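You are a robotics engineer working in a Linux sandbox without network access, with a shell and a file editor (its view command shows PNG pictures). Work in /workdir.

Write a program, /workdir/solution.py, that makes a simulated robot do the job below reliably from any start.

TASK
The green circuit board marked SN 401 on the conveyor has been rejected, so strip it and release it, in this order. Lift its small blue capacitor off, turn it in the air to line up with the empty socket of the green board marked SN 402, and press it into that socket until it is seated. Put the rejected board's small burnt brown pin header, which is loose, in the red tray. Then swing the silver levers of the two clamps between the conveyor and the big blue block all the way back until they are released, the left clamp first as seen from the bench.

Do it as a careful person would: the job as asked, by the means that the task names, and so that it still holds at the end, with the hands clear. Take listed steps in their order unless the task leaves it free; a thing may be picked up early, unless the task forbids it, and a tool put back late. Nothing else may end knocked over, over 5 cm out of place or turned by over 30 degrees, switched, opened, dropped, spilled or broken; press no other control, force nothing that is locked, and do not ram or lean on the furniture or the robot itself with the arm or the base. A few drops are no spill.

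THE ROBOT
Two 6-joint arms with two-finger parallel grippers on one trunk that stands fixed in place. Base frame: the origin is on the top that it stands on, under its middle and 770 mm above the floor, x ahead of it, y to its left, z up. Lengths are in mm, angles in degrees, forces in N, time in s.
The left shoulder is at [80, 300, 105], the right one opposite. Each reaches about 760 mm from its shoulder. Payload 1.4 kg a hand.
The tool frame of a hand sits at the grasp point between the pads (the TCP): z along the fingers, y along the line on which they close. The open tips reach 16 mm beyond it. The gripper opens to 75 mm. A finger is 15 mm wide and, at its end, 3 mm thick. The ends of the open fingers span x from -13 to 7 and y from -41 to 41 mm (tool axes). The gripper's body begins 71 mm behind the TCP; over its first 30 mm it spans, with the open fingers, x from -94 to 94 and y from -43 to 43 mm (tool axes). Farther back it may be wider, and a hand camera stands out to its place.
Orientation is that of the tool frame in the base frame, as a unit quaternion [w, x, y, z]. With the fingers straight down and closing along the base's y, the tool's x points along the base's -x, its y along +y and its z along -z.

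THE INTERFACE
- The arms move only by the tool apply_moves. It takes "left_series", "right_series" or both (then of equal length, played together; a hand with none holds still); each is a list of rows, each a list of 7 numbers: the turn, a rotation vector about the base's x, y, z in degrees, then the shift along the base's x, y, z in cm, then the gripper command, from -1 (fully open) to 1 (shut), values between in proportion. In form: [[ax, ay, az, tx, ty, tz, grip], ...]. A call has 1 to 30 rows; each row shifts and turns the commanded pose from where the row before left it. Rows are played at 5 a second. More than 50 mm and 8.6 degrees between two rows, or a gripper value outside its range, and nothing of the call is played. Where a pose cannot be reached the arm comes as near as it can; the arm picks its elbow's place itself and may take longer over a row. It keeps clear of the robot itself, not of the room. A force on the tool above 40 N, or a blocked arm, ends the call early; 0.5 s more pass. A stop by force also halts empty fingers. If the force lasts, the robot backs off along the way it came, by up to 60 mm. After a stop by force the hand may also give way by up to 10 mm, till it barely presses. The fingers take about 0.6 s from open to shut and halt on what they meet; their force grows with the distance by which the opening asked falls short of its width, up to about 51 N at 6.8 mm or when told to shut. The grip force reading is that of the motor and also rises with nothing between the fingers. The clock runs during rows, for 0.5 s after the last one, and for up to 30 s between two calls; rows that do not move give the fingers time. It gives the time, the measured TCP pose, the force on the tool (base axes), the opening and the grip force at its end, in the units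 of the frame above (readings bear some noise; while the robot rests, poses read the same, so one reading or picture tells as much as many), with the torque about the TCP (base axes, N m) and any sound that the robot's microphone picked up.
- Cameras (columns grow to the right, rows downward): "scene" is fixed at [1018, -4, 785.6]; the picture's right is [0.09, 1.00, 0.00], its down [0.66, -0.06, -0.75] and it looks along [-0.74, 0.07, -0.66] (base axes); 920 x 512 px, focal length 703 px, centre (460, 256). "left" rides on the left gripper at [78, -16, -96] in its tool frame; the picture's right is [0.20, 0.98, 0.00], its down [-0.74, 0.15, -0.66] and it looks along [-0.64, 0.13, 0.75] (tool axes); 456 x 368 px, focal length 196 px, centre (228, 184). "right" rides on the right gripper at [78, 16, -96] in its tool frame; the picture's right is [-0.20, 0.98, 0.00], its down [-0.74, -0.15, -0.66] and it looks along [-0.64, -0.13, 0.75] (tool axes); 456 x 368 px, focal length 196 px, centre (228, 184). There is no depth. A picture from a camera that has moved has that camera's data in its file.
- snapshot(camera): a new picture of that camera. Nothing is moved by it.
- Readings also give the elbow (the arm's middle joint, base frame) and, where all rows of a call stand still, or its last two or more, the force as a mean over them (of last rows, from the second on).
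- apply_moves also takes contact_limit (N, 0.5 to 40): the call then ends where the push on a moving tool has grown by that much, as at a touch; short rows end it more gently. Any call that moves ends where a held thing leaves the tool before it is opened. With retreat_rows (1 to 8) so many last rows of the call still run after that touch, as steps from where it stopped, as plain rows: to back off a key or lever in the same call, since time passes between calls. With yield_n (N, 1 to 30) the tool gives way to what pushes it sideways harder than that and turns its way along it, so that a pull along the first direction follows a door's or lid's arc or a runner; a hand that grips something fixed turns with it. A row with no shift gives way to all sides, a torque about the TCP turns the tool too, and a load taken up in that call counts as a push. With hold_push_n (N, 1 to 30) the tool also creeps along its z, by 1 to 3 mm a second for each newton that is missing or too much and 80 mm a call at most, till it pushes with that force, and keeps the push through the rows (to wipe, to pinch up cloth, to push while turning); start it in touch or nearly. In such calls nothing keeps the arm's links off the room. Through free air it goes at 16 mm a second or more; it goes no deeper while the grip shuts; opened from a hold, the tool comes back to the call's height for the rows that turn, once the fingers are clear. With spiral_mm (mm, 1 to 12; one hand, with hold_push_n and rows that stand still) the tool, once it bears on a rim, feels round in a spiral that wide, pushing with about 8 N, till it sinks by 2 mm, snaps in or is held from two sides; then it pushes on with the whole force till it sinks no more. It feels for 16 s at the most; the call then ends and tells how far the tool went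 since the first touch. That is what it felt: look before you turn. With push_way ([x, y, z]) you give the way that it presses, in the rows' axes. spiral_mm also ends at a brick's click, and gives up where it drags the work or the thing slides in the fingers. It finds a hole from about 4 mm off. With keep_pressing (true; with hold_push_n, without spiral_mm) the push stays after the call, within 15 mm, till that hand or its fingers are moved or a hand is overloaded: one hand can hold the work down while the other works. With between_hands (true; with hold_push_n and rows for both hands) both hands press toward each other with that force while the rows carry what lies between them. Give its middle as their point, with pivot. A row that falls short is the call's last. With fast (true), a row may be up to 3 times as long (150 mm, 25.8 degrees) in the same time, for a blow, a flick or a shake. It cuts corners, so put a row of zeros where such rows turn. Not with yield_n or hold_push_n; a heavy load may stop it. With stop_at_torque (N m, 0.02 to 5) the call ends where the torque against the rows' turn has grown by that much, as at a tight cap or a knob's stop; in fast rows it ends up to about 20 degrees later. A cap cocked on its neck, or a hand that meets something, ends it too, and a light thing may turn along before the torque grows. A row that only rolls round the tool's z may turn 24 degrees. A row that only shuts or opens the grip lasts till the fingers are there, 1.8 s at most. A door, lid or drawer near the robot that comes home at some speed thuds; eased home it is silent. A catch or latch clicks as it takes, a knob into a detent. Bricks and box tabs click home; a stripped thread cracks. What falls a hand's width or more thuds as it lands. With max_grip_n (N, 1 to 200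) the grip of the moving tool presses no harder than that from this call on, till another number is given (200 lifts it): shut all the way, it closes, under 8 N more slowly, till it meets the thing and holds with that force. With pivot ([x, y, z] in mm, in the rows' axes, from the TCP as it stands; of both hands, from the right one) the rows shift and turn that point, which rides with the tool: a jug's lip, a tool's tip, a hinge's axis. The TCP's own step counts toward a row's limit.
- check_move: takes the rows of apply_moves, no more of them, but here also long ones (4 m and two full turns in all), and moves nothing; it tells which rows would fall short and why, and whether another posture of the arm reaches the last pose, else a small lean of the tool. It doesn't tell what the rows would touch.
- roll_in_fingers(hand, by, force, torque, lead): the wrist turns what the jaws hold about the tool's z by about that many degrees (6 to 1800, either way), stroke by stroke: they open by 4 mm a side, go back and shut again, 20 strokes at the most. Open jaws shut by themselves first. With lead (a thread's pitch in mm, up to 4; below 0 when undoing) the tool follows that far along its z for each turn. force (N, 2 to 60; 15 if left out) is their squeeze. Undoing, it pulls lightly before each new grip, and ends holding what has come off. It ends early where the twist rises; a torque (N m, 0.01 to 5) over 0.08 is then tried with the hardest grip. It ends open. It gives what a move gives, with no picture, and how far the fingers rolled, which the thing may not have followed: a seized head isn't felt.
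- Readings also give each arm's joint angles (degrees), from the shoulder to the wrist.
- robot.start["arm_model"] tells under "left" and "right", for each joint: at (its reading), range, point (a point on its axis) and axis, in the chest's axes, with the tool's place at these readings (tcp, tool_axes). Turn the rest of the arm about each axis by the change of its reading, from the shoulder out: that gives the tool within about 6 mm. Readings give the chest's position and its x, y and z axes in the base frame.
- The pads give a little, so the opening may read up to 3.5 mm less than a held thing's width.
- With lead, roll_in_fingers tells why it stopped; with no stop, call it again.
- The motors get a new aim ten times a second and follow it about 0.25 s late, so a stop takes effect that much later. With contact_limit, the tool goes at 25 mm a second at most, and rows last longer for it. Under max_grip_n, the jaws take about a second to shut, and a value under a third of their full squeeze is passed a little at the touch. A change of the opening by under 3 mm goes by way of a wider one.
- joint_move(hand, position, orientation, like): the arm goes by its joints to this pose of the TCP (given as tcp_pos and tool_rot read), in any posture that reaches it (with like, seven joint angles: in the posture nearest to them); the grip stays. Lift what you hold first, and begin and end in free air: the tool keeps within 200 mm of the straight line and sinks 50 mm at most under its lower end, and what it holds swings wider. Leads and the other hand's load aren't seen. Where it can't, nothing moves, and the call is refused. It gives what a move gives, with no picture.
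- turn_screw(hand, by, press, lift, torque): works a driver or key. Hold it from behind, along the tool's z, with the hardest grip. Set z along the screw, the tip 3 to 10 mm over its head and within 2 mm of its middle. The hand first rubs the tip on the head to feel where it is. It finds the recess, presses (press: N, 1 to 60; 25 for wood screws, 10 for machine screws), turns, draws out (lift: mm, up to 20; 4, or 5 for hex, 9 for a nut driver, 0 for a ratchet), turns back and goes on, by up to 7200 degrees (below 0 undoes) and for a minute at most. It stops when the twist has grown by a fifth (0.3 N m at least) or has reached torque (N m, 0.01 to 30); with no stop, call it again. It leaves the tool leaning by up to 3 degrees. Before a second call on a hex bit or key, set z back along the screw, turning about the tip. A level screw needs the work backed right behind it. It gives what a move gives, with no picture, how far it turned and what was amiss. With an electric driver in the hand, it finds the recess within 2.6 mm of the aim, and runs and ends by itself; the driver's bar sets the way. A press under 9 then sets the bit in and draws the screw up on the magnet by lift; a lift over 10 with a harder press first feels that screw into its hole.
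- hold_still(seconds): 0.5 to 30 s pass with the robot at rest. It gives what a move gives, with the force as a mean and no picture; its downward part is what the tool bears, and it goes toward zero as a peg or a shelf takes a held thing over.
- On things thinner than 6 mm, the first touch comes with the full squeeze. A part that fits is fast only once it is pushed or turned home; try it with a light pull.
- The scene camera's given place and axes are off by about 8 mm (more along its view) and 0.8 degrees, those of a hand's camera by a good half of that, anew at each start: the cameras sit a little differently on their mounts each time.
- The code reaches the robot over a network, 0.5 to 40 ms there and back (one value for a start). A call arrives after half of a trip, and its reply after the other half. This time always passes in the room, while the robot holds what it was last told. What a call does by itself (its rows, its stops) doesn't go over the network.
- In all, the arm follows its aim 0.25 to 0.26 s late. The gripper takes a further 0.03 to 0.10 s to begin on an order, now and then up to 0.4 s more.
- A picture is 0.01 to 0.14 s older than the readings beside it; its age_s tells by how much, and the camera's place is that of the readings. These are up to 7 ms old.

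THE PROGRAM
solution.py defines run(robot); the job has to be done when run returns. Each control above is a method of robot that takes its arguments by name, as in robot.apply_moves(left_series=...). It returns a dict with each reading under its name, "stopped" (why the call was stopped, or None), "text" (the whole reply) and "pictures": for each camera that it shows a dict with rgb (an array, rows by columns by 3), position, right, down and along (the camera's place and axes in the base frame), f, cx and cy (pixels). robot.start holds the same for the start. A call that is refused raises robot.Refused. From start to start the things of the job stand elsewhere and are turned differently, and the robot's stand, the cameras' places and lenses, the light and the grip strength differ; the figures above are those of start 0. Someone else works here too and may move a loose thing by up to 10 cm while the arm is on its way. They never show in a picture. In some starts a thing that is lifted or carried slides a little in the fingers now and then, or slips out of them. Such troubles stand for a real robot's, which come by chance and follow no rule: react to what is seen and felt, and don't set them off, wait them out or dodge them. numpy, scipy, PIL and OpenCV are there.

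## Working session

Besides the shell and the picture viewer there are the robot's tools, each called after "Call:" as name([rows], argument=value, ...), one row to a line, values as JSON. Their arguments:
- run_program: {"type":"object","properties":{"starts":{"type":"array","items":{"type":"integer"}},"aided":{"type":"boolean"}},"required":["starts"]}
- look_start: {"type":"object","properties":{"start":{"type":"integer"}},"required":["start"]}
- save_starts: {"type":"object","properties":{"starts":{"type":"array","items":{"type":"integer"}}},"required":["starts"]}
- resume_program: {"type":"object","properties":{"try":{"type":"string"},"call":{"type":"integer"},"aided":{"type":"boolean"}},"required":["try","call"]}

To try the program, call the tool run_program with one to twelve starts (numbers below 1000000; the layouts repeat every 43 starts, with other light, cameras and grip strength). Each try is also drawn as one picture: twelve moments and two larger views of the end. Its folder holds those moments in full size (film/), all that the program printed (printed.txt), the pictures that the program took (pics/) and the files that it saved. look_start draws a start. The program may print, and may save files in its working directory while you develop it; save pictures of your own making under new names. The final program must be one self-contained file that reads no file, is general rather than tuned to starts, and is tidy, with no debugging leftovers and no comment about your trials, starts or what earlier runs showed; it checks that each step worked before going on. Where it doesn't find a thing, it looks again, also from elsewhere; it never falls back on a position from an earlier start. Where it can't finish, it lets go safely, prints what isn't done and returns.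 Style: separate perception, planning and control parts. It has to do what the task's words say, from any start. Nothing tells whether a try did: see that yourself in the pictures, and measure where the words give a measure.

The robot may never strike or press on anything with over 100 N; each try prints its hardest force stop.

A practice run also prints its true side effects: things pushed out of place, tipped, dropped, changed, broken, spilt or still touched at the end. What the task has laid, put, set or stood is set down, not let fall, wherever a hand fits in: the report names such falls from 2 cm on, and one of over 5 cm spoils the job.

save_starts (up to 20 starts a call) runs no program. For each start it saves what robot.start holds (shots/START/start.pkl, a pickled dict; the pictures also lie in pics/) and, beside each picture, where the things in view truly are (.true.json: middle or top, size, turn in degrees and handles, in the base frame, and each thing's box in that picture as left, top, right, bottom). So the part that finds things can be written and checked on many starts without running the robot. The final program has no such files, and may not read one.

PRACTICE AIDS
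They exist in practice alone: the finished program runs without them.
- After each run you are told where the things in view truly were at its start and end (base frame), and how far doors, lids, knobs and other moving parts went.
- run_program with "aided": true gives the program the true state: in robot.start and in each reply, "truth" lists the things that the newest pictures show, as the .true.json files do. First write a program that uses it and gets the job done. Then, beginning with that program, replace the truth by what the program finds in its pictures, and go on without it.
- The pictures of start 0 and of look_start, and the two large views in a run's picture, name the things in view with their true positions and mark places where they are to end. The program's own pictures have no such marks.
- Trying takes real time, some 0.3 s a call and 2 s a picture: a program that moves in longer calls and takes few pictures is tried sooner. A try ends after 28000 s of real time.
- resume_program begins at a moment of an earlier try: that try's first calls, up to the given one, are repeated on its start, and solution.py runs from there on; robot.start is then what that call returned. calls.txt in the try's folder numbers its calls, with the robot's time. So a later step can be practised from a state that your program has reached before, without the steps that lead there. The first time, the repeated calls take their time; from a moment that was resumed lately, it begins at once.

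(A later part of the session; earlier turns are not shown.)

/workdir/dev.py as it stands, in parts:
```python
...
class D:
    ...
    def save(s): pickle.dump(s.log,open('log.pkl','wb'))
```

Call:
run_program(starts=[94,95,101,103,104,109])

```text
start 94: the program ran to its end; ended at 243 s after 134 calls; force stops 0; side effects: none; picture: runs/037_start94/film.png
truly, at the start (base frame, mm): blue capacitor middle [524.0, 74.0, 174.0], turned -48.0 degrees; board SN 402 socket top [211.0, 71.0, 2.0], turned -40.0 degrees; burnt pin header middle [495.0, 74.0, 162.0], turned -90.0 degrees; reject tray middle [219.0, -221.0, 16.0], turned 0.0 degrees; left swing clamp middle [594.0, 137.0, 199.0], turned to 58.0 degrees (shut 0.0, open 58.0); right swing clamp middle [594.0, 9.0, 198.0], turned to 58.0 degrees (shut 0.0, open 58.0); board carrier middle [524.0, -426.0, 156.0], turned -90.0 degrees; left clamp piston middle [568.0, 142.0, 169.0], slid to 1.6 (shut 0.0, open 4.0); lamp switch middle [280.0, -495.0, 65.0], turned to 0.0 degrees (shut 0.0, open 90.0); circuit board middle [524.0, 74.0, 159.0], turned -90.0 degrees; board carrier middle [524.0, 74.0, 156.0], turned -90.0 degrees; main switch middle [205.0, -495.0, 65.0], turned to 90.0 degrees (shut 0.0, open 90.0); circuit board middle [211.0, 71.0, 4.0], turned -40.0 degrees; board carrier middle [524.0, 609.0, 156.0], turned -90.0 degrees; reverse button middle [195.0, -570.0, 60.0], slid to -0.0 (shut 0.0, open 3.0); stop button middle [195.0, -630.0, 60.0], slid to -0.0 (shut 0.0, open 3.0)
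truly, at the end (base frame, mm): blue capacitor middle [212.0, 63.0, 13.0], turned -40.0 degrees; board SN 402 socket top [212.0, 64.0, 2.0], turned -40.0 degrees; burnt pin header middle [218.0, -225.0, 10.0], turned -179.0 degrees; reject tray middle [219.0, -221.0, 16.0], turned 0.0 degrees; left swing clamp middle [614.0, 151.0, 199.0], turned to -0.0 degrees (shut 0.0, open 58.0); right swing clamp middle [614.0, 23.0, 198.0], turned to 0.1 degrees (shut 0.0, open 58.0); reverse button middle [195.0, -570.0, 60.0], slid to -0.0 (shut 0.0, open 3.0); stop button middle [195.0, -630.0, 60.0], slid to -0.0 (shut 0.0, open 3.0); main switch middle [205.0, -495.0, 65.0], turned to 90.0 degrees (shut 0.0, open 90.0); tester lid middle [150.0, 710.0, 94.0], turned to -0.0 degrees (shut 0.0, open 100.0); lamp switch middle [280.0, -495.0, 65.0], turned to 0.0 degrees (shut 0.0, open 90.0); forward button middle [195.0, -690.0, 60.0], slid to -0.0 (shut 0.0, open 3.0); test button middle [-2.0, 615.0, 65.0], slid to -0.0 (shut 0.0, open 3.0); emergency stop switch middle [215.0, -790.0, 79.0], slid to 0.0 (shut 0.0, open 8.0); measure button middle [-43.0, -640.0, 41.0], slid to -0.0 (shut 0.0, open 3.0); tester power switch middle [-5.0, 800.0, 70.0], turned to 0.0 degrees (shut 0.0, open 90.0)
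truly, parts that move: left swing clamp turns from 0 (shut) to 58 (open) degrees: 58 at the start, -0 to 58 on the way, -0 at the end; right swing clamp turns from 0 (shut) to 58 (open) degrees: 58 at the start, -0 to 58 on the way, 0.1 at the end; left clamp piston slides from 0 (shut) to 4 (open) mm: 1.6 at the start, -0 to 1.6 on the way, -0 at the end; lamp switch turns from 0 (shut) to 90 (open) degrees: 0 at the start, 0 to 0 on the way, 0 at the end; main switch turns from 0 (shut) to 90 (open) degrees: 90 at the start, 90 to 90 on the way, 90 at the end; reverse button slides from 0 (shut) to 3 (open) mm: -0 at the start, -0 to -0 on the way, -0 at the end; stop button slides from 0 (shut) to 3 (open) mm: -0 at the start, -0 to -0 on the way, -0 at the end; tester lid turns from 0 (shut) to 100 (open) degrees: -0 at the start, -0 to -0 on the way, -0 at the end
All steps are done.

start 95: the program ran to its end; ended at 252 s after 138 calls; force stops 0; side effects: none; picture: runs/037_start95/film.png
truly, at the start (base frame, mm): blue capacitor middle [524.0, 74.0, 174.0], turned -48.0 degrees; board SN 402 socket top [206.0, 107.0, 2.0], turned 62.0 degrees; burnt pin header middle [495.0, 74.0, 162.0], turned -90.0 degrees; reject tray middle [230.0, -108.0, 16.0], turned -16.0 degrees; left swing clamp middle [594.0, 137.0, 199.0], turned to 58.0 degrees (shut 0.0, open 58.0); right swing clamp middle [594.0, 9.0, 198.0], turned to 58.0 degrees (shut 0.0, open 58.0); board carrier middle [524.0, -426.0, 156.0], turned -90.0 degrees; left clamp piston middle [568.0, 142.0, 169.0], slid to 1.6 (shut 0.0, open 4.0); circuit board middle [524.0, 74.0, 159.0], turned -90.0 degrees; board carrier middle [524.0, 74.0, 156.0], turned -90.0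 degrees; circuit board middle [206.0, 107.0, 4.0], turned 62.0 degrees; board carrier middle [524.0, 609.0, 156.0], turned -90.0 degrees
truly, at the end (base frame, mm): blue capacitor middle [205.0, 104.0, 13.0], turned -118.0 degrees; board SN 402 socket top [206.0, 104.0, 2.0], turned 62.0 degrees; burnt pin header middle [224.0, -104.0, 10.0], turned -170.0 degrees; reject tray middle [230.0, -108.0, 16.0], turned -16.0 degrees; left swing clamp middle [614.0, 151.0, 199.0], turned to -0.0 degrees (shut 0.0, open 58.0); right swing clamp middle [614.0, 23.0, 198.0], turned to 0.6 degrees (shut 0.0, open 58.0); tester lid middle [150.0, 710.0, 94.0], turned to -0.0 degrees (shut 0.0, open 100.0); forward button middle [195.0, -690.0, 60.0], slid to -0.0 (shut 0.0, open 3.0); test button middle [-2.0, 615.0, 65.0], slid to -0.0 (shut 0.0, open 3.0); emergency stop switch middle [215.0, -790.0, 79.0], slid to 0.0 (shut 0.0, open 8.0); board carrier middle [524.0, 609.0, 156.0], turned -90.0 degrees
truly, parts that move: left swing clamp turns from 0 (shut) to 58 (open) degrees: 58 at the start, -0 to 58 on the way, -0 at the end; right swing clamp turns from 0 (shut) to 58 (open) degrees: 58 at the start, 0.6 to 58 on the way, 0.6 at the end; left clamp piston slides from 0 (shut) to 4 (open) mm: 1.6 at the start, -0 to 1.6 on the way, -0 at the end; tester lid turns from 0 (shut) to 100 (open) degrees: -0 at the start, -0 to -0 on the way, -0 at the end; test button slides from 0 (shut) to 3 (open) mm: -0 at the start, -0 to -0 on the way, -0 at the end; reverse button slides from 0 (shut) to 3 (open) mm: -0 at the start, -0 to -0 on the way, -0 at the end; stop button slides from 0 (shut) to 3 (open) mm: -0 at the start, -0 to -0 on the way, -0 at the end; main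 switch turns from 0 (shut) to 90 (open) degrees: 90 at the start, 90 to 90 on the way, 90 at the end
All steps are done.

start 101: the program ran to its end; ended at 310 s after 155 calls; force stops 0; side effects: none; picture: runs/037_start101/film.png
truly, at the start (base frame, mm): blue capacitor middle [574.0, 74.0, 174.0], turned -48.0 degrees; board SN 402 socket top [99.0, 130.0, 2.0], turned -90.0 degrees; burnt pin header middle [545.0, 74.0, 162.0], turned -90.0 degrees; reject tray middle [247.0, -74.0, 16.0], turned 27.0 degrees; left swing clamp middle [644.0, 137.0, 199.0], turned to 58.0 degrees (shut 0.0, open 58.0); right swing clamp middle [644.0, 9.0, 198.0], turned to 58.0 degrees (shut 0.0, open 58.0); board carrier middle [574.0, -426.0, 156.0], turned -90.0 degrees; left clamp piston middle [618.0, 142.0, 169.0], slid to 1.6 (shut 0.0, open 4.0); board carrier middle [574.0, 74.0, 156.0], turned -90.0 degrees; circuit board middle [574.0, 74.0, 159.0], turned -90.0 degrees; right clamp piston middle [618.0, 15.0, 169.0], slid to 1.6 (shut 0.0, open 4.0); board carrier middle [574.0, 609.0, 156.0], turned -90.0 degrees; circuit board middle [99.0, 130.0, 4.0], turned -90.0 degrees
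truly, at the end (base frame, mm): blue capacitor middle [105.0, 136.0, 13.0], turned -91.0 degrees; board SN 402 socket top [105.0, 136.0, 2.0], turned -91.0 degrees; burnt pin header middle [243.0, -67.0, 10.0], turned -157.0 degrees; reject tray middle [247.0, -74.0, 16.0], turned 27.0 degrees; left swing clamp middle [664.0, 151.0, 199.0], turned to 0.1 degrees (shut 0.0, open 58.0); right swing clamp middle [664.0, 23.0, 198.0], turned to 0.3 degrees (shut 0.0, open 58.0); stop button middle [245.0, -630.0, 60.0], slid to -0.0 (shut 0.0, open 3.0); tester lid middle [200.0, 710.0, 94.0], turned to -0.0 degrees (shut 0.0, open 100.0); test button middle [48.0, 615.0, 65.0], slid to -0.0 (shut 0.0, open 3.0); forward button middle [245.0, -690.0, 60.0], slid to -0.0 (shut 0.0, open 3.0); emergency stop switch middle [265.0, -790.0, 79.0], slid to 0.0 (shut 0.0, open 8.0); tester power switch middle [45.0, 800.0, 70.0], turned to 0.0 degrees (shut 0.0, open 90.0); board carrier middle [574.0, 609.0, 156.0], turned -90.0 degrees; board tester cord middle [207.0, 936.0, 10.0]
truly, parts that move: left swing clamp turns from 0 (shut) to 58 (open) degrees: 58 at the start, 0.1 to 58 on the way, 0.1 at the end; right swing clamp turns from 0 (shut) to 58 (open) degrees: 58 at the start, -0 to 58 on the way, 0.3 at the end; left clamp piston slides from 0 (shut) to 4 (open) mm: 1.6 at the start, -0 to 1.6 on the way, -0 at the end; right clamp piston slides from 0 (shut) to 4 (open) mm: 1.6 at the start, -0 to 1.6 on the way, -0 at the end; tester lid turns from 0 (shut) to 100 (open) degrees: -0 at the start, -0 to -0 on the way, -0 at the end; test button slides from 0 (shut) to 3 (open) mm: -0 at the start, -0 to -0 on the way, -0 at the end; tester power switch turns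 from 0 (shut) to 90 (open) degrees: 0 at the start, 0 to 0 on the way, 0 at the end; left socket contact slides from 0 (shut) to 2 (open) mm: -0 at the start, -0 to -0 on the way, -0 at the end
All steps are done.

start 103: the program ran to its end; ended at 231 s after 129 calls; force stops 1, the hardest at 40 N; side effects: none; picture: runs/037_start103/film.png
truly, at the start (base frame, mm): blue capacitor middle [574.0, 124.0, 174.0], turned -48.0 degrees; burnt pin header middle [545.0, 124.0, 162.0], turned -90.0 degrees; reject tray middle [251.0, -246.0, 16.0], turned 109.0 degrees; left swing clamp middle [644.0, 187.0, 199.0], turned to 58.0 degrees (shut 0.0, open 58.0); right swing clamp middle [644.0, 59.0, 198.0], turned to 58.0 degrees (shut 0.0, open 58.0); lamp switch middle [330.0, -445.0, 65.0], turned to 0.0 degrees (shut 0.0, open 90.0); board carrier middle [574.0, -376.0, 156.0], turned -90.0 degrees; left socket contact middle [350.0, 142.0, 4.0], slid to -0.0 (shut 0.0, open 2.0); circuit board middle [324.0, 147.0, 4.0], turned 169.0 degrees; main switch middle [255.0, -445.0, 65.0], turned to 90.0 degrees (shut 0.0, open 90.0); left clamp piston middle [618.0, 192.0, 169.0], slid to 1.6 (shut 0.0, open 4.0); board carrier middle [574.0, 124.0, 156.0], turned -90.0 degrees; circuit board middle [574.0, 124.0, 159.0], turned -90.0 degrees; reverse button middle [245.0, -520.0, 60.0], slid to -0.0 (shut 0.0, open 3.0); right clamp piston middle [618.0, 65.0, 169.0], slid to 1.6 (shut 0.0, open 4.0); stop button middle [245.0, -580.0, 60.0], slid to -0.0 (shut 0.0, open 3.0)
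truly, at the end (base frame, mm): blue capacitor middle [332.0, 139.0, 13.0], turned -11.0 degrees; burnt pin header middle [252.0, -249.0, 10.0], turned -162.0 degrees; reject tray middle [251.0, -246.0, 16.0], turned 109.0 degrees; left swing clamp middle [664.0, 201.0, 199.0], turned to 0.3 degrees (shut 0.0, open 58.0); right swing clamp middle [664.0, 73.0, 198.0], turned to 0.0 degrees (shut 0.0, open 58.0); stop button middle [245.0, -580.0, 60.0], slid to -0.0 (shut 0.0, open 3.0); reverse button middle [245.0, -520.0, 60.0], slid to -0.0 (shut 0.0, open 3.0); forward button middle [245.0, -640.0, 60.0], slid to -0.0 (shut 0.0, open 3.0); main switch middle [255.0, -445.0, 65.0], turned to 90.0 degrees (shut 0.0, open 90.0); tester lid middle [200.0, 760.0, 94.0], turned to -0.0 degrees (shut 0.0, open 100.0); test button middle [48.0, 665.0, 65.0], slid to -0.0 (shut 0.0, open 3.0); emergency stop switch middle [265.0, -740.0, 79.0], slid to 0.0 (shut 0.0, open 8.0); measure button middle [7.0, -590.0, 41.0], slid to -0.0 (shut 0.0, open 3.0); lamp switch middle [330.0, -445.0, 65.0], turned to 0.0 degrees (shut 0.0, open 90.0); tester power switch middle [45.0, 850.0, 70.0], turned to 0.0 degrees (shut 0.0, open 90.0); board carrier middle [574.0, 659.0, 156.0], turned -90.0 degrees
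truly, parts that move: left swing clamp turns from 0 (shut) to 58 (open) degrees: 58 at the start, 0.3 to 58 on the way, 0.3 at the end; right swing clamp turns from 0 (shut) to 58 (open) degrees: 58 at the start, -0 to 58 on the way, 0 at the end; lamp switch turns from 0 (shut) to 90 (open) degrees: 0 at the start, 0 to 0 on the way, 0 at the end; left socket contact slides from 0 (shut) to 2 (open) mm: -0 at the start, -0 to -0 on the way, -0 at the end; main switch turns from 0 (shut) to 90 (open) degrees: 90 at the start, 90 to 90 on the way, 90 at the end; left clamp piston slides from 0 (shut) to 4 (open) mm: 1.6 at the start, -0 to 1.6 on the way, -0 at the end; reverse button slides from 0 (shut) to 3 (open) mm: -0 at the start, -0 to -0 on the way, -0 at the end; right clamp piston slides from 0 (shut) to 4 (open) mm: 1.6 at the start, -0 to 1.6 on the way, -0 at the end
Trying again: the right arm was stopped: stopped in row 1 (right hand): the force on the tool passed its limit at 40 N (the readings are from after the stop); the commanded pose is now the measured one.
All steps are done.

start 104: the program ran to its end; ended at 262 s after 142 calls; force stops 0; side effects: none; picture: runs/037_start104/film.png
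truly, at the start (base frame, mm): blue capacitor middle [524.0, 74.0, 174.0], turned -48.0 degrees; burnt pin header middle [495.0, 74.0, 162.0], turned -90.0 degrees; reject tray middle [246.0, -212.0, 16.0], turned 81.0 degrees; left swing clamp middle [594.0, 137.0, 199.0], turned to 58.0 degrees (shut 0.0, open 58.0); right swing clamp middle [594.0, 9.0, 198.0], turned to 58.0 degrees (shut 0.0, open 58.0); board carrier middle [524.0, -426.0, 156.0], turned -90.0 degrees; left clamp piston middle [568.0, 142.0, 169.0], slid to 1.6 (shut 0.0, open 4.0); small pin header middle [625.0, -358.0, 165.0], turned -115.0 degrees; lamp switch middle [280.0, -495.0, 65.0], turned to 0.0 degrees (shut 0.0, open 90.0); small pin header middle [628.0, -382.0, 165.0], turned -68.0 degrees; circuit board middle [524.0, 74.0, 159.0], turned -90.0 degrees; board carrier middle [524.0, 74.0, 156.0], turned -90.0 degrees; small pin header middle [631.0, -406.0, 165.0], turned -71.0 degrees; small pin header middle [625.0, -430.0, 165.0], turned -74.0 degrees; small pin header middle [654.0, -362.0, 165.0], turned -77.0 degrees; small pin header middle [657.0, -386.0, 165.0], turned -80.0 degrees
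truly, at the end (base frame, mm): blue capacitor middle [198.0, 3.0, 13.0], turned -110.0 degrees; board SN 402 socket top [198.0, 3.0, 2.0], turned -110.0 degrees; burnt pin header middle [245.0, -225.0, 10.0], turned 169.0 degrees; reject tray middle [246.0, -212.0, 16.0], turned 81.0 degrees; left swing clamp middle [614.0, 151.0, 199.0], turned to -0.0 degrees (shut 0.0, open 58.0); right swing clamp middle [614.0, 23.0, 198.0], turned to 0.0 degrees (shut 0.0, open 58.0); reverse button middle [195.0, -570.0, 60.0], slid to -0.0 (shut 0.0, open 3.0); stop button middle [195.0, -630.0, 60.0], slid to -0.0 (shut 0.0, open 3.0); main switch middle [205.0, -495.0, 65.0], turned to 90.0 degrees (shut 0.0, open 90.0); lamp switch middle [280.0, -495.0, 65.0], turned to 0.0 degrees (shut 0.0, open 90.0); forward button middle [195.0, -690.0, 60.0], slid to -0.0 (shut 0.0, open 3.0); emergency stop switch middle [215.0, -790.0, 79.0], slid to 0.0 (shut 0.0, open 8.0); measure button middle [-43.0, -640.0, 41.0], slid to -0.0 (shut 0.0, open 3.0); board carrier middle [524.0, -426.0, 156.0], turned -90.0 degrees
truly, parts that move: left swing clamp turns from 0 (shut) to 58 (open) degrees: 58 at the start, -0 to 58 on the way, -0 at the end; right swing clamp turns from 0 (shut) to 58 (open) degrees: 58 at the start, -0 to 58 on the way, 0 at the end; left clamp piston slides from 0 (shut) to 4 (open) mm: 1.6 at the start, -0 to 1.6 on the way, -0 at the end; lamp switch turns from 0 (shut) to 90 (open) degrees: 0 at the start, 0 to 0 on the way, 0 at the end; main switch turns from 0 (shut) to 90 (open) degrees: 90 at the start, 90 to 90 on the way, 90 at the end; reverse button slides from 0 (shut) to 3 (open) mm: -0 at the start, -0 to -0 on the way, -0 at the end;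 stop button slides from 0 (shut) to 3 (open) mm: -0 at the start, -0 to -0 on the way, -0 at the end; measure button slides from 0 (shut) to 3 (open) mm: -0 at the start, -0 to -0 on the way, -0 at the end
All steps are done.

start 109: the program ran to its end; ended at 255 s after 136 calls; force stops 0; side effects: none; picture: runs/037_start109/film.png
truly, at the start (base frame, mm): blue capacitor middle [524.0, 24.0, 174.0], turned -48.0 degrees; board SN 402 socket top [253.0, 170.0, 2.0], turned -106.0 degrees; burnt pin header middle [495.0, 24.0, 162.0], turned -90.0 degrees; reject tray middle [238.0, -342.0, 16.0], turned -76.0 degrees; left swing clamp middle [594.0, 87.0, 199.0], turned to 58.0 degrees (shut 0.0, open 58.0); right swing clamp middle [594.0, -41.0, 198.0], turned to 58.0 degrees (shut 0.0, open 58.0); board carrier middle [524.0, -476.0, 156.0], turned -90.0 degrees; circuit board middle [253.0, 170.0, 4.0], turned -106.0 degrees; small pin header middle [625.0, -408.0, 165.0], turned -115.0 degrees; small pin header middle [628.0, -432.0, 165.0], turned -68.0 degrees; lamp switch middle [280.0, -545.0, 65.0], turned to 0.0 degrees (shut 0.0, open 90.0); small pin header middle [654.0, -412.0, 165.0], turned -77.0 degrees; small pin header middle [631.0, -456.0, 165.0], turned -71.0 degrees; board carrier middle [524.0, 559.0, 156.0], turned -90.0 degrees; small pin header middle [625.0, -480.0, 165.0], turned -74.0 degrees; small pin header middle [657.0, -436.0, 165.0], turned -80.0 degrees
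truly, at the end (base frame, mm): blue capacitor middle [248.0, 162.0, 13.0], turned -106.0 degrees; board SN 402 socket top [247.0, 163.0, 2.0], turned -106.0 degrees; burnt pin header middle [239.0, -340.0, 10.0], turned -53.0 degrees; reject tray middle [238.0, -342.0, 16.0], turned -76.0 degrees; left swing clamp middle [614.0, 101.0, 199.0], turned to -0.0 degrees (shut 0.0, open 58.0); right swing clamp middle [614.0, -27.0, 198.0], turned to 0.2 degrees (shut 0.0, open 58.0); main switch middle [205.0, -545.0, 65.0], turned to 90.0 degrees (shut 0.0, open 90.0); reverse button middle [195.0, -620.0, 60.0], slid to -0.0 (shut 0.0, open 3.0); lamp switch middle [280.0, -545.0, 65.0], turned to 0.0 degrees (shut 0.0, open 90.0); stop button middle [195.0, -680.0, 60.0], slid to -0.0 (shut 0.0, open 3.0); forward button middle [195.0, -740.0, 60.0], slid to -0.0 (shut 0.0, open 3.0); emergency stop switch middle [215.0, -840.0, 79.0], slid to 0.0 (shut 0.0, open 8.0); board carrier middle [524.0, -476.0, 156.0], turned -90.0 degrees
truly, parts that move: left swing clamp turns from 0 (shut) to 58 (open) degrees: 58 at the start, -0 to 58 on the way, -0 at the end; right swing clamp turns from 0 (shut) to 58 (open) degrees: 58 at the start, -0 to 58 on the way, 0.2 at the end; lamp switch turns from 0 (shut) to 90 (open) degrees: 0 at the start, 0 to 0 on the way, 0 at the end; main switch turns from 0 (shut) to 90 (open) degrees: 90 at the start, 90 to 90 on the way, 90 at the end; reverse button slides from 0 (shut) to 3 (open) mm: -0 at the start, -0 to -0 on the way, -0 at the end; stop button slides from 0 (shut) to 3 (open) mm: -0 at the start, -0 to -0 on the way, -0 at the end; right socket contact slides from 0 (shut) to 2 (open) mm: -0 at the start, -0 to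 -0 on the way, -0 at the end; left clamp piston slides from 0 (shut) to 4 (open) mm: 1.6 at the start, -0 to 1.6 on the way, -0 at the end
All steps are done.
```

```bash
cd /workdir && cmp solution.py good_4.py && cmp solution.py main.py && wc solution.py && ls runs | tail -20 && cat runs/037_start103/printed.txt && tail -30 runs/037_start103/calls.txt | cut -c1-250
```

```text
  2118  11872 100264 solution.py
034_start36
034_start37
034_start39
035_start83
035_start84
035_start85
035_start86
035_start87
036_start88
036_start89
036_start90
036_start91
036_start92
036_start93
037_start101
037_start103
037_start104
037_start109
037_start94
037_start95
Trying again: the right arm was stopped: stopped in row 1 (right hand): the force on the tool passed its limit at 40 N (the readings are from after the stop); the commanded pose is now the measured one.
All steps are done.
100 176.1 s apply_moves
101 178.8 s apply_moves
102 183.8 s apply_moves
103 183.8 s snapshot
104 185.3 s snapshot
105 189.3 s apply_moves
106 194.4 s apply_moves
107 194.4 s snapshot
108 197.9 s apply_moves
109 197.9 s snapshot
110 200.0 s apply_moves
111 200.0 s snapshot
112 203.4 s apply_moves
113 203.4 s snapshot
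114 206.2 s apply_moves
115 209.1 s apply_moves
116 209.1 s snapshot
117 211.4 s apply_moves
118 211.4 s snapshot
119 213.8 s apply_moves
120 214.8 s apply_moves
121 218.5 s apply_moves
122 219.2 s apply_moves
123 219.9 s apply_moves
124 220.6 s apply_moves
125 221.6 s apply_moves
126 222.9 s apply_moves
127 225.5 s apply_moves
128 231.2 s apply_moves
129 231.2 s snapshot
```

View /workdir/runs/037_start103/film.png

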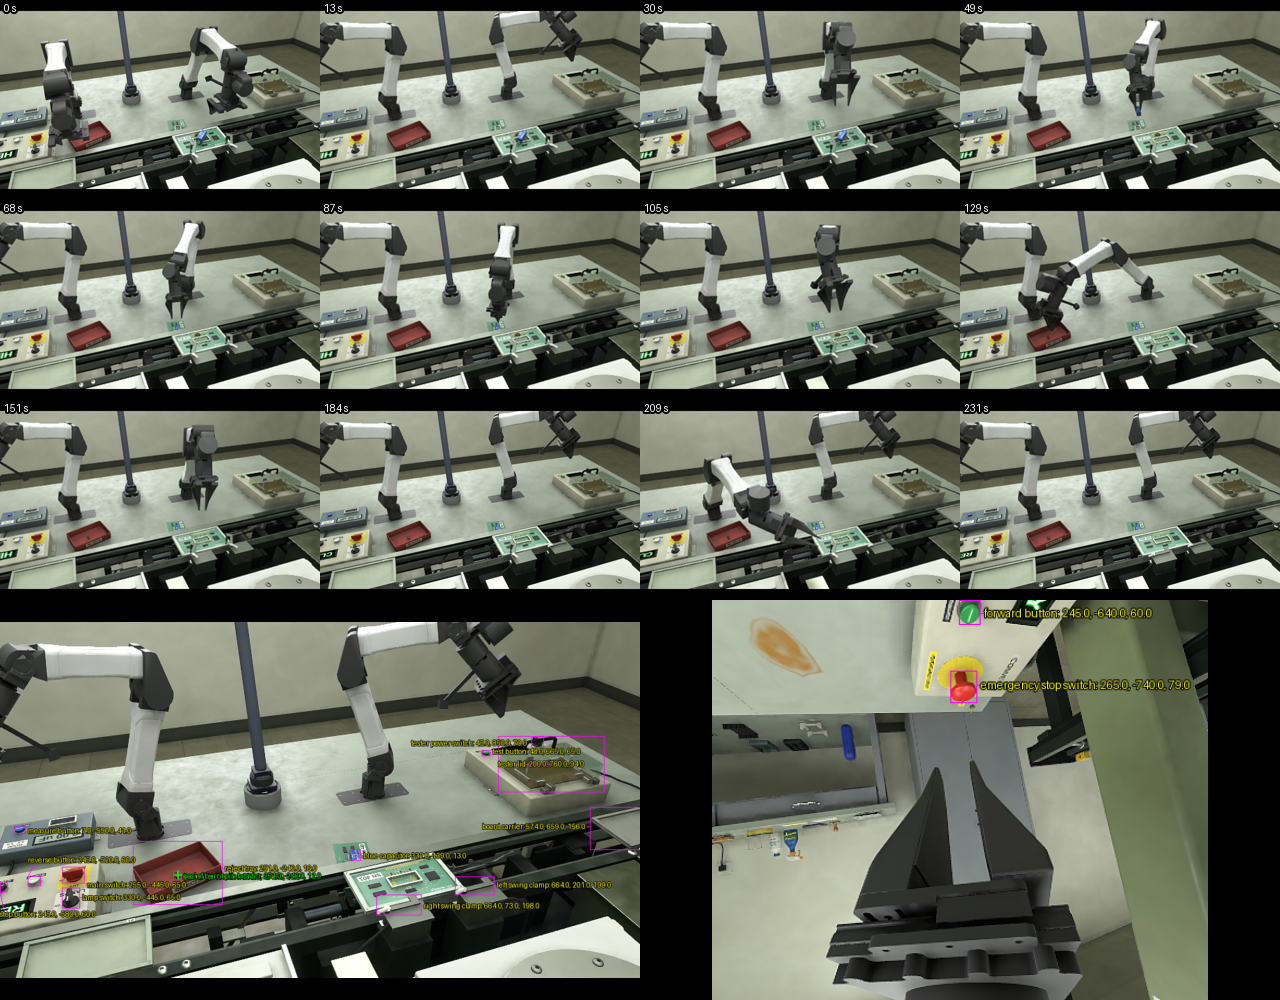

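```bash
cd /workdir && ls runs/037_start103 runs/037_start103/film && ls runs/037_start103/pics | grep png | tr '\n' ' ' && cat runs/037_start103/calls.txt | tr '\n' ';' | cut -c1-4000
```

```text
runs/037_start103:
calls.txt
film
film.png
pics
printed.txt
solution.py

runs/037_start103/film:
00_0s.png
01_13s.png
02_30s.png
03_49s.png
04_68s.png
05_87s.png
06_105s.png
07_129s.png
08_151s.png
09_184s.png
10_209s.png
11_231s.png
000_left.png 000_right.png 000_scene.png 004_scene.png 009_left.png 011_left.png 014_left.png 016_left.png 020_left.png 023_left.png 029_left.png 033_left.png 035_left.png 037_left.png 040_left.png 049_left.png 053_left.png 066_left.png 069_left.png 071_scene.png 073_left.png 077_left.png 079_left.png 086_left.png 088_left.png 094_left.png 097_left.png 099_scene.png 101_left.png 105_left.png 107_left.png 126_scene.png 127_scene.png 130_right.png 133_right.png 135_right.png 137_right.png 141_right.png 143_right.png 155_scene.png 1 4.2 s apply_moves;2 7.7 s apply_moves;3 7.7 s snapshot;4 13.3 s apply_moves;5 18.4 s apply_moves;6 18.4 s snapshot;7 21.7 s apply_moves;8 21.7 s snapshot;9 24.4 s apply_moves;10 24.5 s snapshot;11 27.5 s apply_moves;12 27.5 s snapshot;13 29.8 s apply_moves;14 31.9 s apply_moves;15 31.9 s snapshot;16 35.2 s apply_moves;17 35.2 s snapshot;18 38.2 s apply_moves;19 38.9 s apply_moves;20 39.6 s apply_moves;21 40.7 s apply_moves;22 40.7 s snapshot;23 45.7 s apply_moves;24 49.2 s apply_moves;25 49.2 s snapshot;26 51.2 s apply_moves;27 51.2 s snapshot;28 53.3 s apply_moves;29 53.3 s snapshot;30 55.1 s apply_moves;31 55.1 s snapshot;32 61.8 s apply_moves;33 64.1 s apply_moves;34 64.8 s apply_moves;35 65.7 s apply_moves;36 68.0 s apply_moves;37 71.2 s apply_moves;38 71.2 s snapshot;39 74.1 s apply_moves;40 75.9 s apply_moves;41 75.9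 s snapshot;42 78.3 s apply_moves;43 80.5 s apply_moves;44 81.2 s apply_moves;45 81.9 s apply_moves;46 82.6 s apply_moves;47 83.3 s apply_moves;48 84.0 s apply_moves;49 84.7 s apply_moves;50 86.8 s apply_moves;51 89.8 s apply_moves;52 89.8 s snapshot;53 93.8 s apply_moves;54 93.8 s snapshot;55 98.1 s apply_moves;56 98.2 s snapshot;57 103.1 s apply_moves;58 103.1 s snapshot;59 105.4 s apply_moves;60 107.1 s apply_moves;61 107.1 s snapshot;62 109.7 s apply_moves;63 109.7 s snapshot;64 112.2 s apply_moves;65 113.3 s apply_moves;66 115.6 s apply_moves;67 120.8 s apply_moves;68 120.8 s snapshot;69 122.6 s apply_moves;70 122.7 s snapshot;71 125.5 s apply_moves;72 126.4 s apply_moves;73 128.7 s apply_moves;74 130.7 s apply_moves;75 130.7 s snapshot;76 135.5 s apply_moves;77 135.5 s snapshot;78 142.2 s apply_moves;79 142.2 s snapshot;80 149.3 s apply_moves;81 149.3 s snapshot;82 151.4 s apply_moves;83 153.5 s apply_moves;84 153.5 s snapshot;85 155.8 s apply_moves;86 155.8 s snapshot;87 158.4 s apply_moves;88 159.3 s apply_moves;89 165.8 s apply_moves;90 167.2 s apply_moves;91 167.9 s apply_moves;92 168.6 s apply_moves;93 169.3 s apply_moves;94 170.0 s apply_moves;95 170.7 s apply_moves;96 171.4 s apply_moves;97 172.1 s apply_moves;98 172.9 s apply_moves;99 174.8 s apply_moves;100 176.1 s apply_moves;101 178.8 s apply_moves;102 183.8 s apply_moves;103 183.8 s snapshot;104 185.3 s snapshot;105 189.3 s apply_moves;106 194.4 s apply_moves;107 194.4 s snapshot;108 197.9 s apply_moves;109 197.9 s snapshot;110 200.0 s apply_moves;111 200.0 s snapshot;112 203.4 s apply_moves;113 203.4 s snapshot;114 206.2 s apply_moves;115 209.1 s apply_moves;116 209.1 s snapshot;117 211.4 s apply_moves;118 211.4 s snapshot;119 213.8 s apply_moves;120 214.8 s apply_moves;121 218.5 s apply_moves;122 219.2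 s apply_moves;123 219.9 s apply_moves;124 220.6 s apply_moves;125 221.6 s apply_moves;126 222.9 s apply_moves;127 225.5 s apply_moves;128 231.2 s apply_moves;129 231.2 s snapshot;
```

```bash
cd /workdir && sed -n 1,140p solution.py
```

```text
"""Strips the rejected board SN 401 and releases its clamps.

The capacitor goes into the socket of SN 402, the burnt header into the red tray, and then
the left and the right clamp lever are swung back. Models of the things are fitted to the
pictures, and each sighting of a board also corrects the arm's own errors.

Poses are 4 x 4 matrices, lengths are in mm, angles in degrees.
"""
import copy
import itertools
from collections import namedtuple
from dataclasses import dataclass

import cv2
import numpy as np
from scipy.optimize import least_squares
from scipy.spatial.transform import Rotation

# ======================================================================================
# Geometry
# ======================================================================================


def turn(vector):
    """Rotation matrix of a rotation vector."""
    return Rotation.from_rotvec(np.radians(vector)).as_matrix()


def turn_of(matrix):
    """Rotation vector of a rotation matrix."""
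    return np.degrees(Rotation.from_matrix(matrix[:3, :3]).as_rotvec())


def pose(position=(0, 0, 0), rotation=None):
    result = np.eye(4)
    result[:3, 3] = position
    if rotation is not None:
        result[:3, :3] = rotation
    return result


def flat_pose(position, yaw=0.0):
    return pose(position, turn([0, 0, yaw]))


def raised(frame, height):
    return pose([0, 0, height]) @ frame


def rolled(angle, height=0.0):
    return pose([0, 0, height], turn([angle, 0, 0]))


def levelled(frame):
    return flat_pose(frame[:3, 3], yaw_of(frame))


def roll_of(frame):
    """How far a pose is rolled about its x axis, to the nearest quarter turn."""
    return 90 * round(np.degrees(np.arctan2(frame[2, 1], frame[2, 2])) / 90)


def inverse(frame):
    return np.linalg.inv(frame)


def apply(frame, points):
    return np.asarray(points, float) @ frame[:3, :3].T + frame[:3, 3]


def bearing(vector):
    return float(np.degrees(np.arctan2(vector[1], vector[0])))


def yaw_of(frame):
    return bearing(frame[:3, 0])


def wrap(angle, period=360.0):
    return (angle + period / 2) % period - period / 2


def unit(vectors):
    return vectors / np.maximum(np.linalg.norm(vectors, axis=-1, keepdims=True), 1e-9)


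def blend(first, second, share):
    """The pose that lies a share of the way from one pose to another."""
    rotation = turn(share * turn_of(second @ inverse(first))) @ first[:3, :3]
    return pose(first[:3, 3] + share * (second - first)[:3, 3], rotation)


def apart(first, second):
    """How far two poses differ, a degree counting as a millimetre."""
    return np.linalg.norm(np.r_[(second - first)[:3, 3], turn_of(second @ inverse(first))])


# ======================================================================================
# Models: the shapes and colours of the things
# ======================================================================================

# A part is a box, a line or a rod in its thing's frame. Its cue is the mix of red, green and
# blue that is higher inside its outline than outside.
Part = namedtuple("Part", "low high cue kind inside", defaults=[None, "solid", None])
DARK, PALE, BROWN, NOT_RED = (-0.1, -0.7, -0.2), (0.8, 0.0, 0.2), (0.35, -1.0, 0.2), (-1.0, 0.5, 0.3)
GREEN, BLUE, RED, GOLD = (-1.0, 1.0, 0.0), (0.0, -1.0, 1.0), (1.0, -1.0, 0.0), (1.0, 0.0, -0.6)


def block(x, y, length, width, height, cue=None, kind="solid", foot=0.0):
    return Part((x - length / 2, y - width / 2, foot), (x + length / 2, y + width / 2, foot + height),
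                cue, kind)


def corners_of(part):
    return np.array(list(itertools.product(*zip(part.low, part.high))), float)


def tint(rgb, cue):
    """How strongly a colour shows, whatever the brightness."""
    return rgb @ np.array(cue, np.float32) / (rgb.max(-1) + 25)


def is_blue(rgb):
    return (tint(rgb, (-0.5, -0.5, 1)) > 0.2) & (tint(rgb, BLUE) > 0.12)


def is_red(rgb):
    return tint(rgb, (1, -0.6, -0.4)) > 0.27


def is_brown(rgb):
    redness = tint(rgb, RED)
    warm = (tint(rgb, (1, 0, -1)) > 0.07) & (tint(rgb, (0, 1, -1)) < 0.16)
    return warm & (redness > 0.02) & (redness < 0.36) & (rgb[..., 0] > 25) & (rgb[..., 1] < 130)


@dataclass(eq=False)
class Thing:
    """Something to look for. Its first part is its body; a stance is a way to rest on a surface."""
    name: str
```

```bash
cd /workdir && python3 -c "
from PIL import Image
d='runs/037_start103/pics/'
ims=[Image.open(d+n).convert('RGB') for n in ['053_left.png','066_left.png','069_left.png']]
ims=[i.crop((118,40,338,220)).resize((660,540),Image.LANCZOS) for i in ims]
e=Image.open(d+'155_scene.png').convert('RGB').crop((460,300,740,470)).resize((890,540),Image.LANCZOS)
W=Image.new('RGB',(1550,1080))
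W.paste(ims[0],(0,0));W.paste(ims[1],(660,0));W.paste(ims[2],(0,540));W.paste(e,(660,540))
W.save('/tmp/c103.png')"
```

```text
(no output)
```

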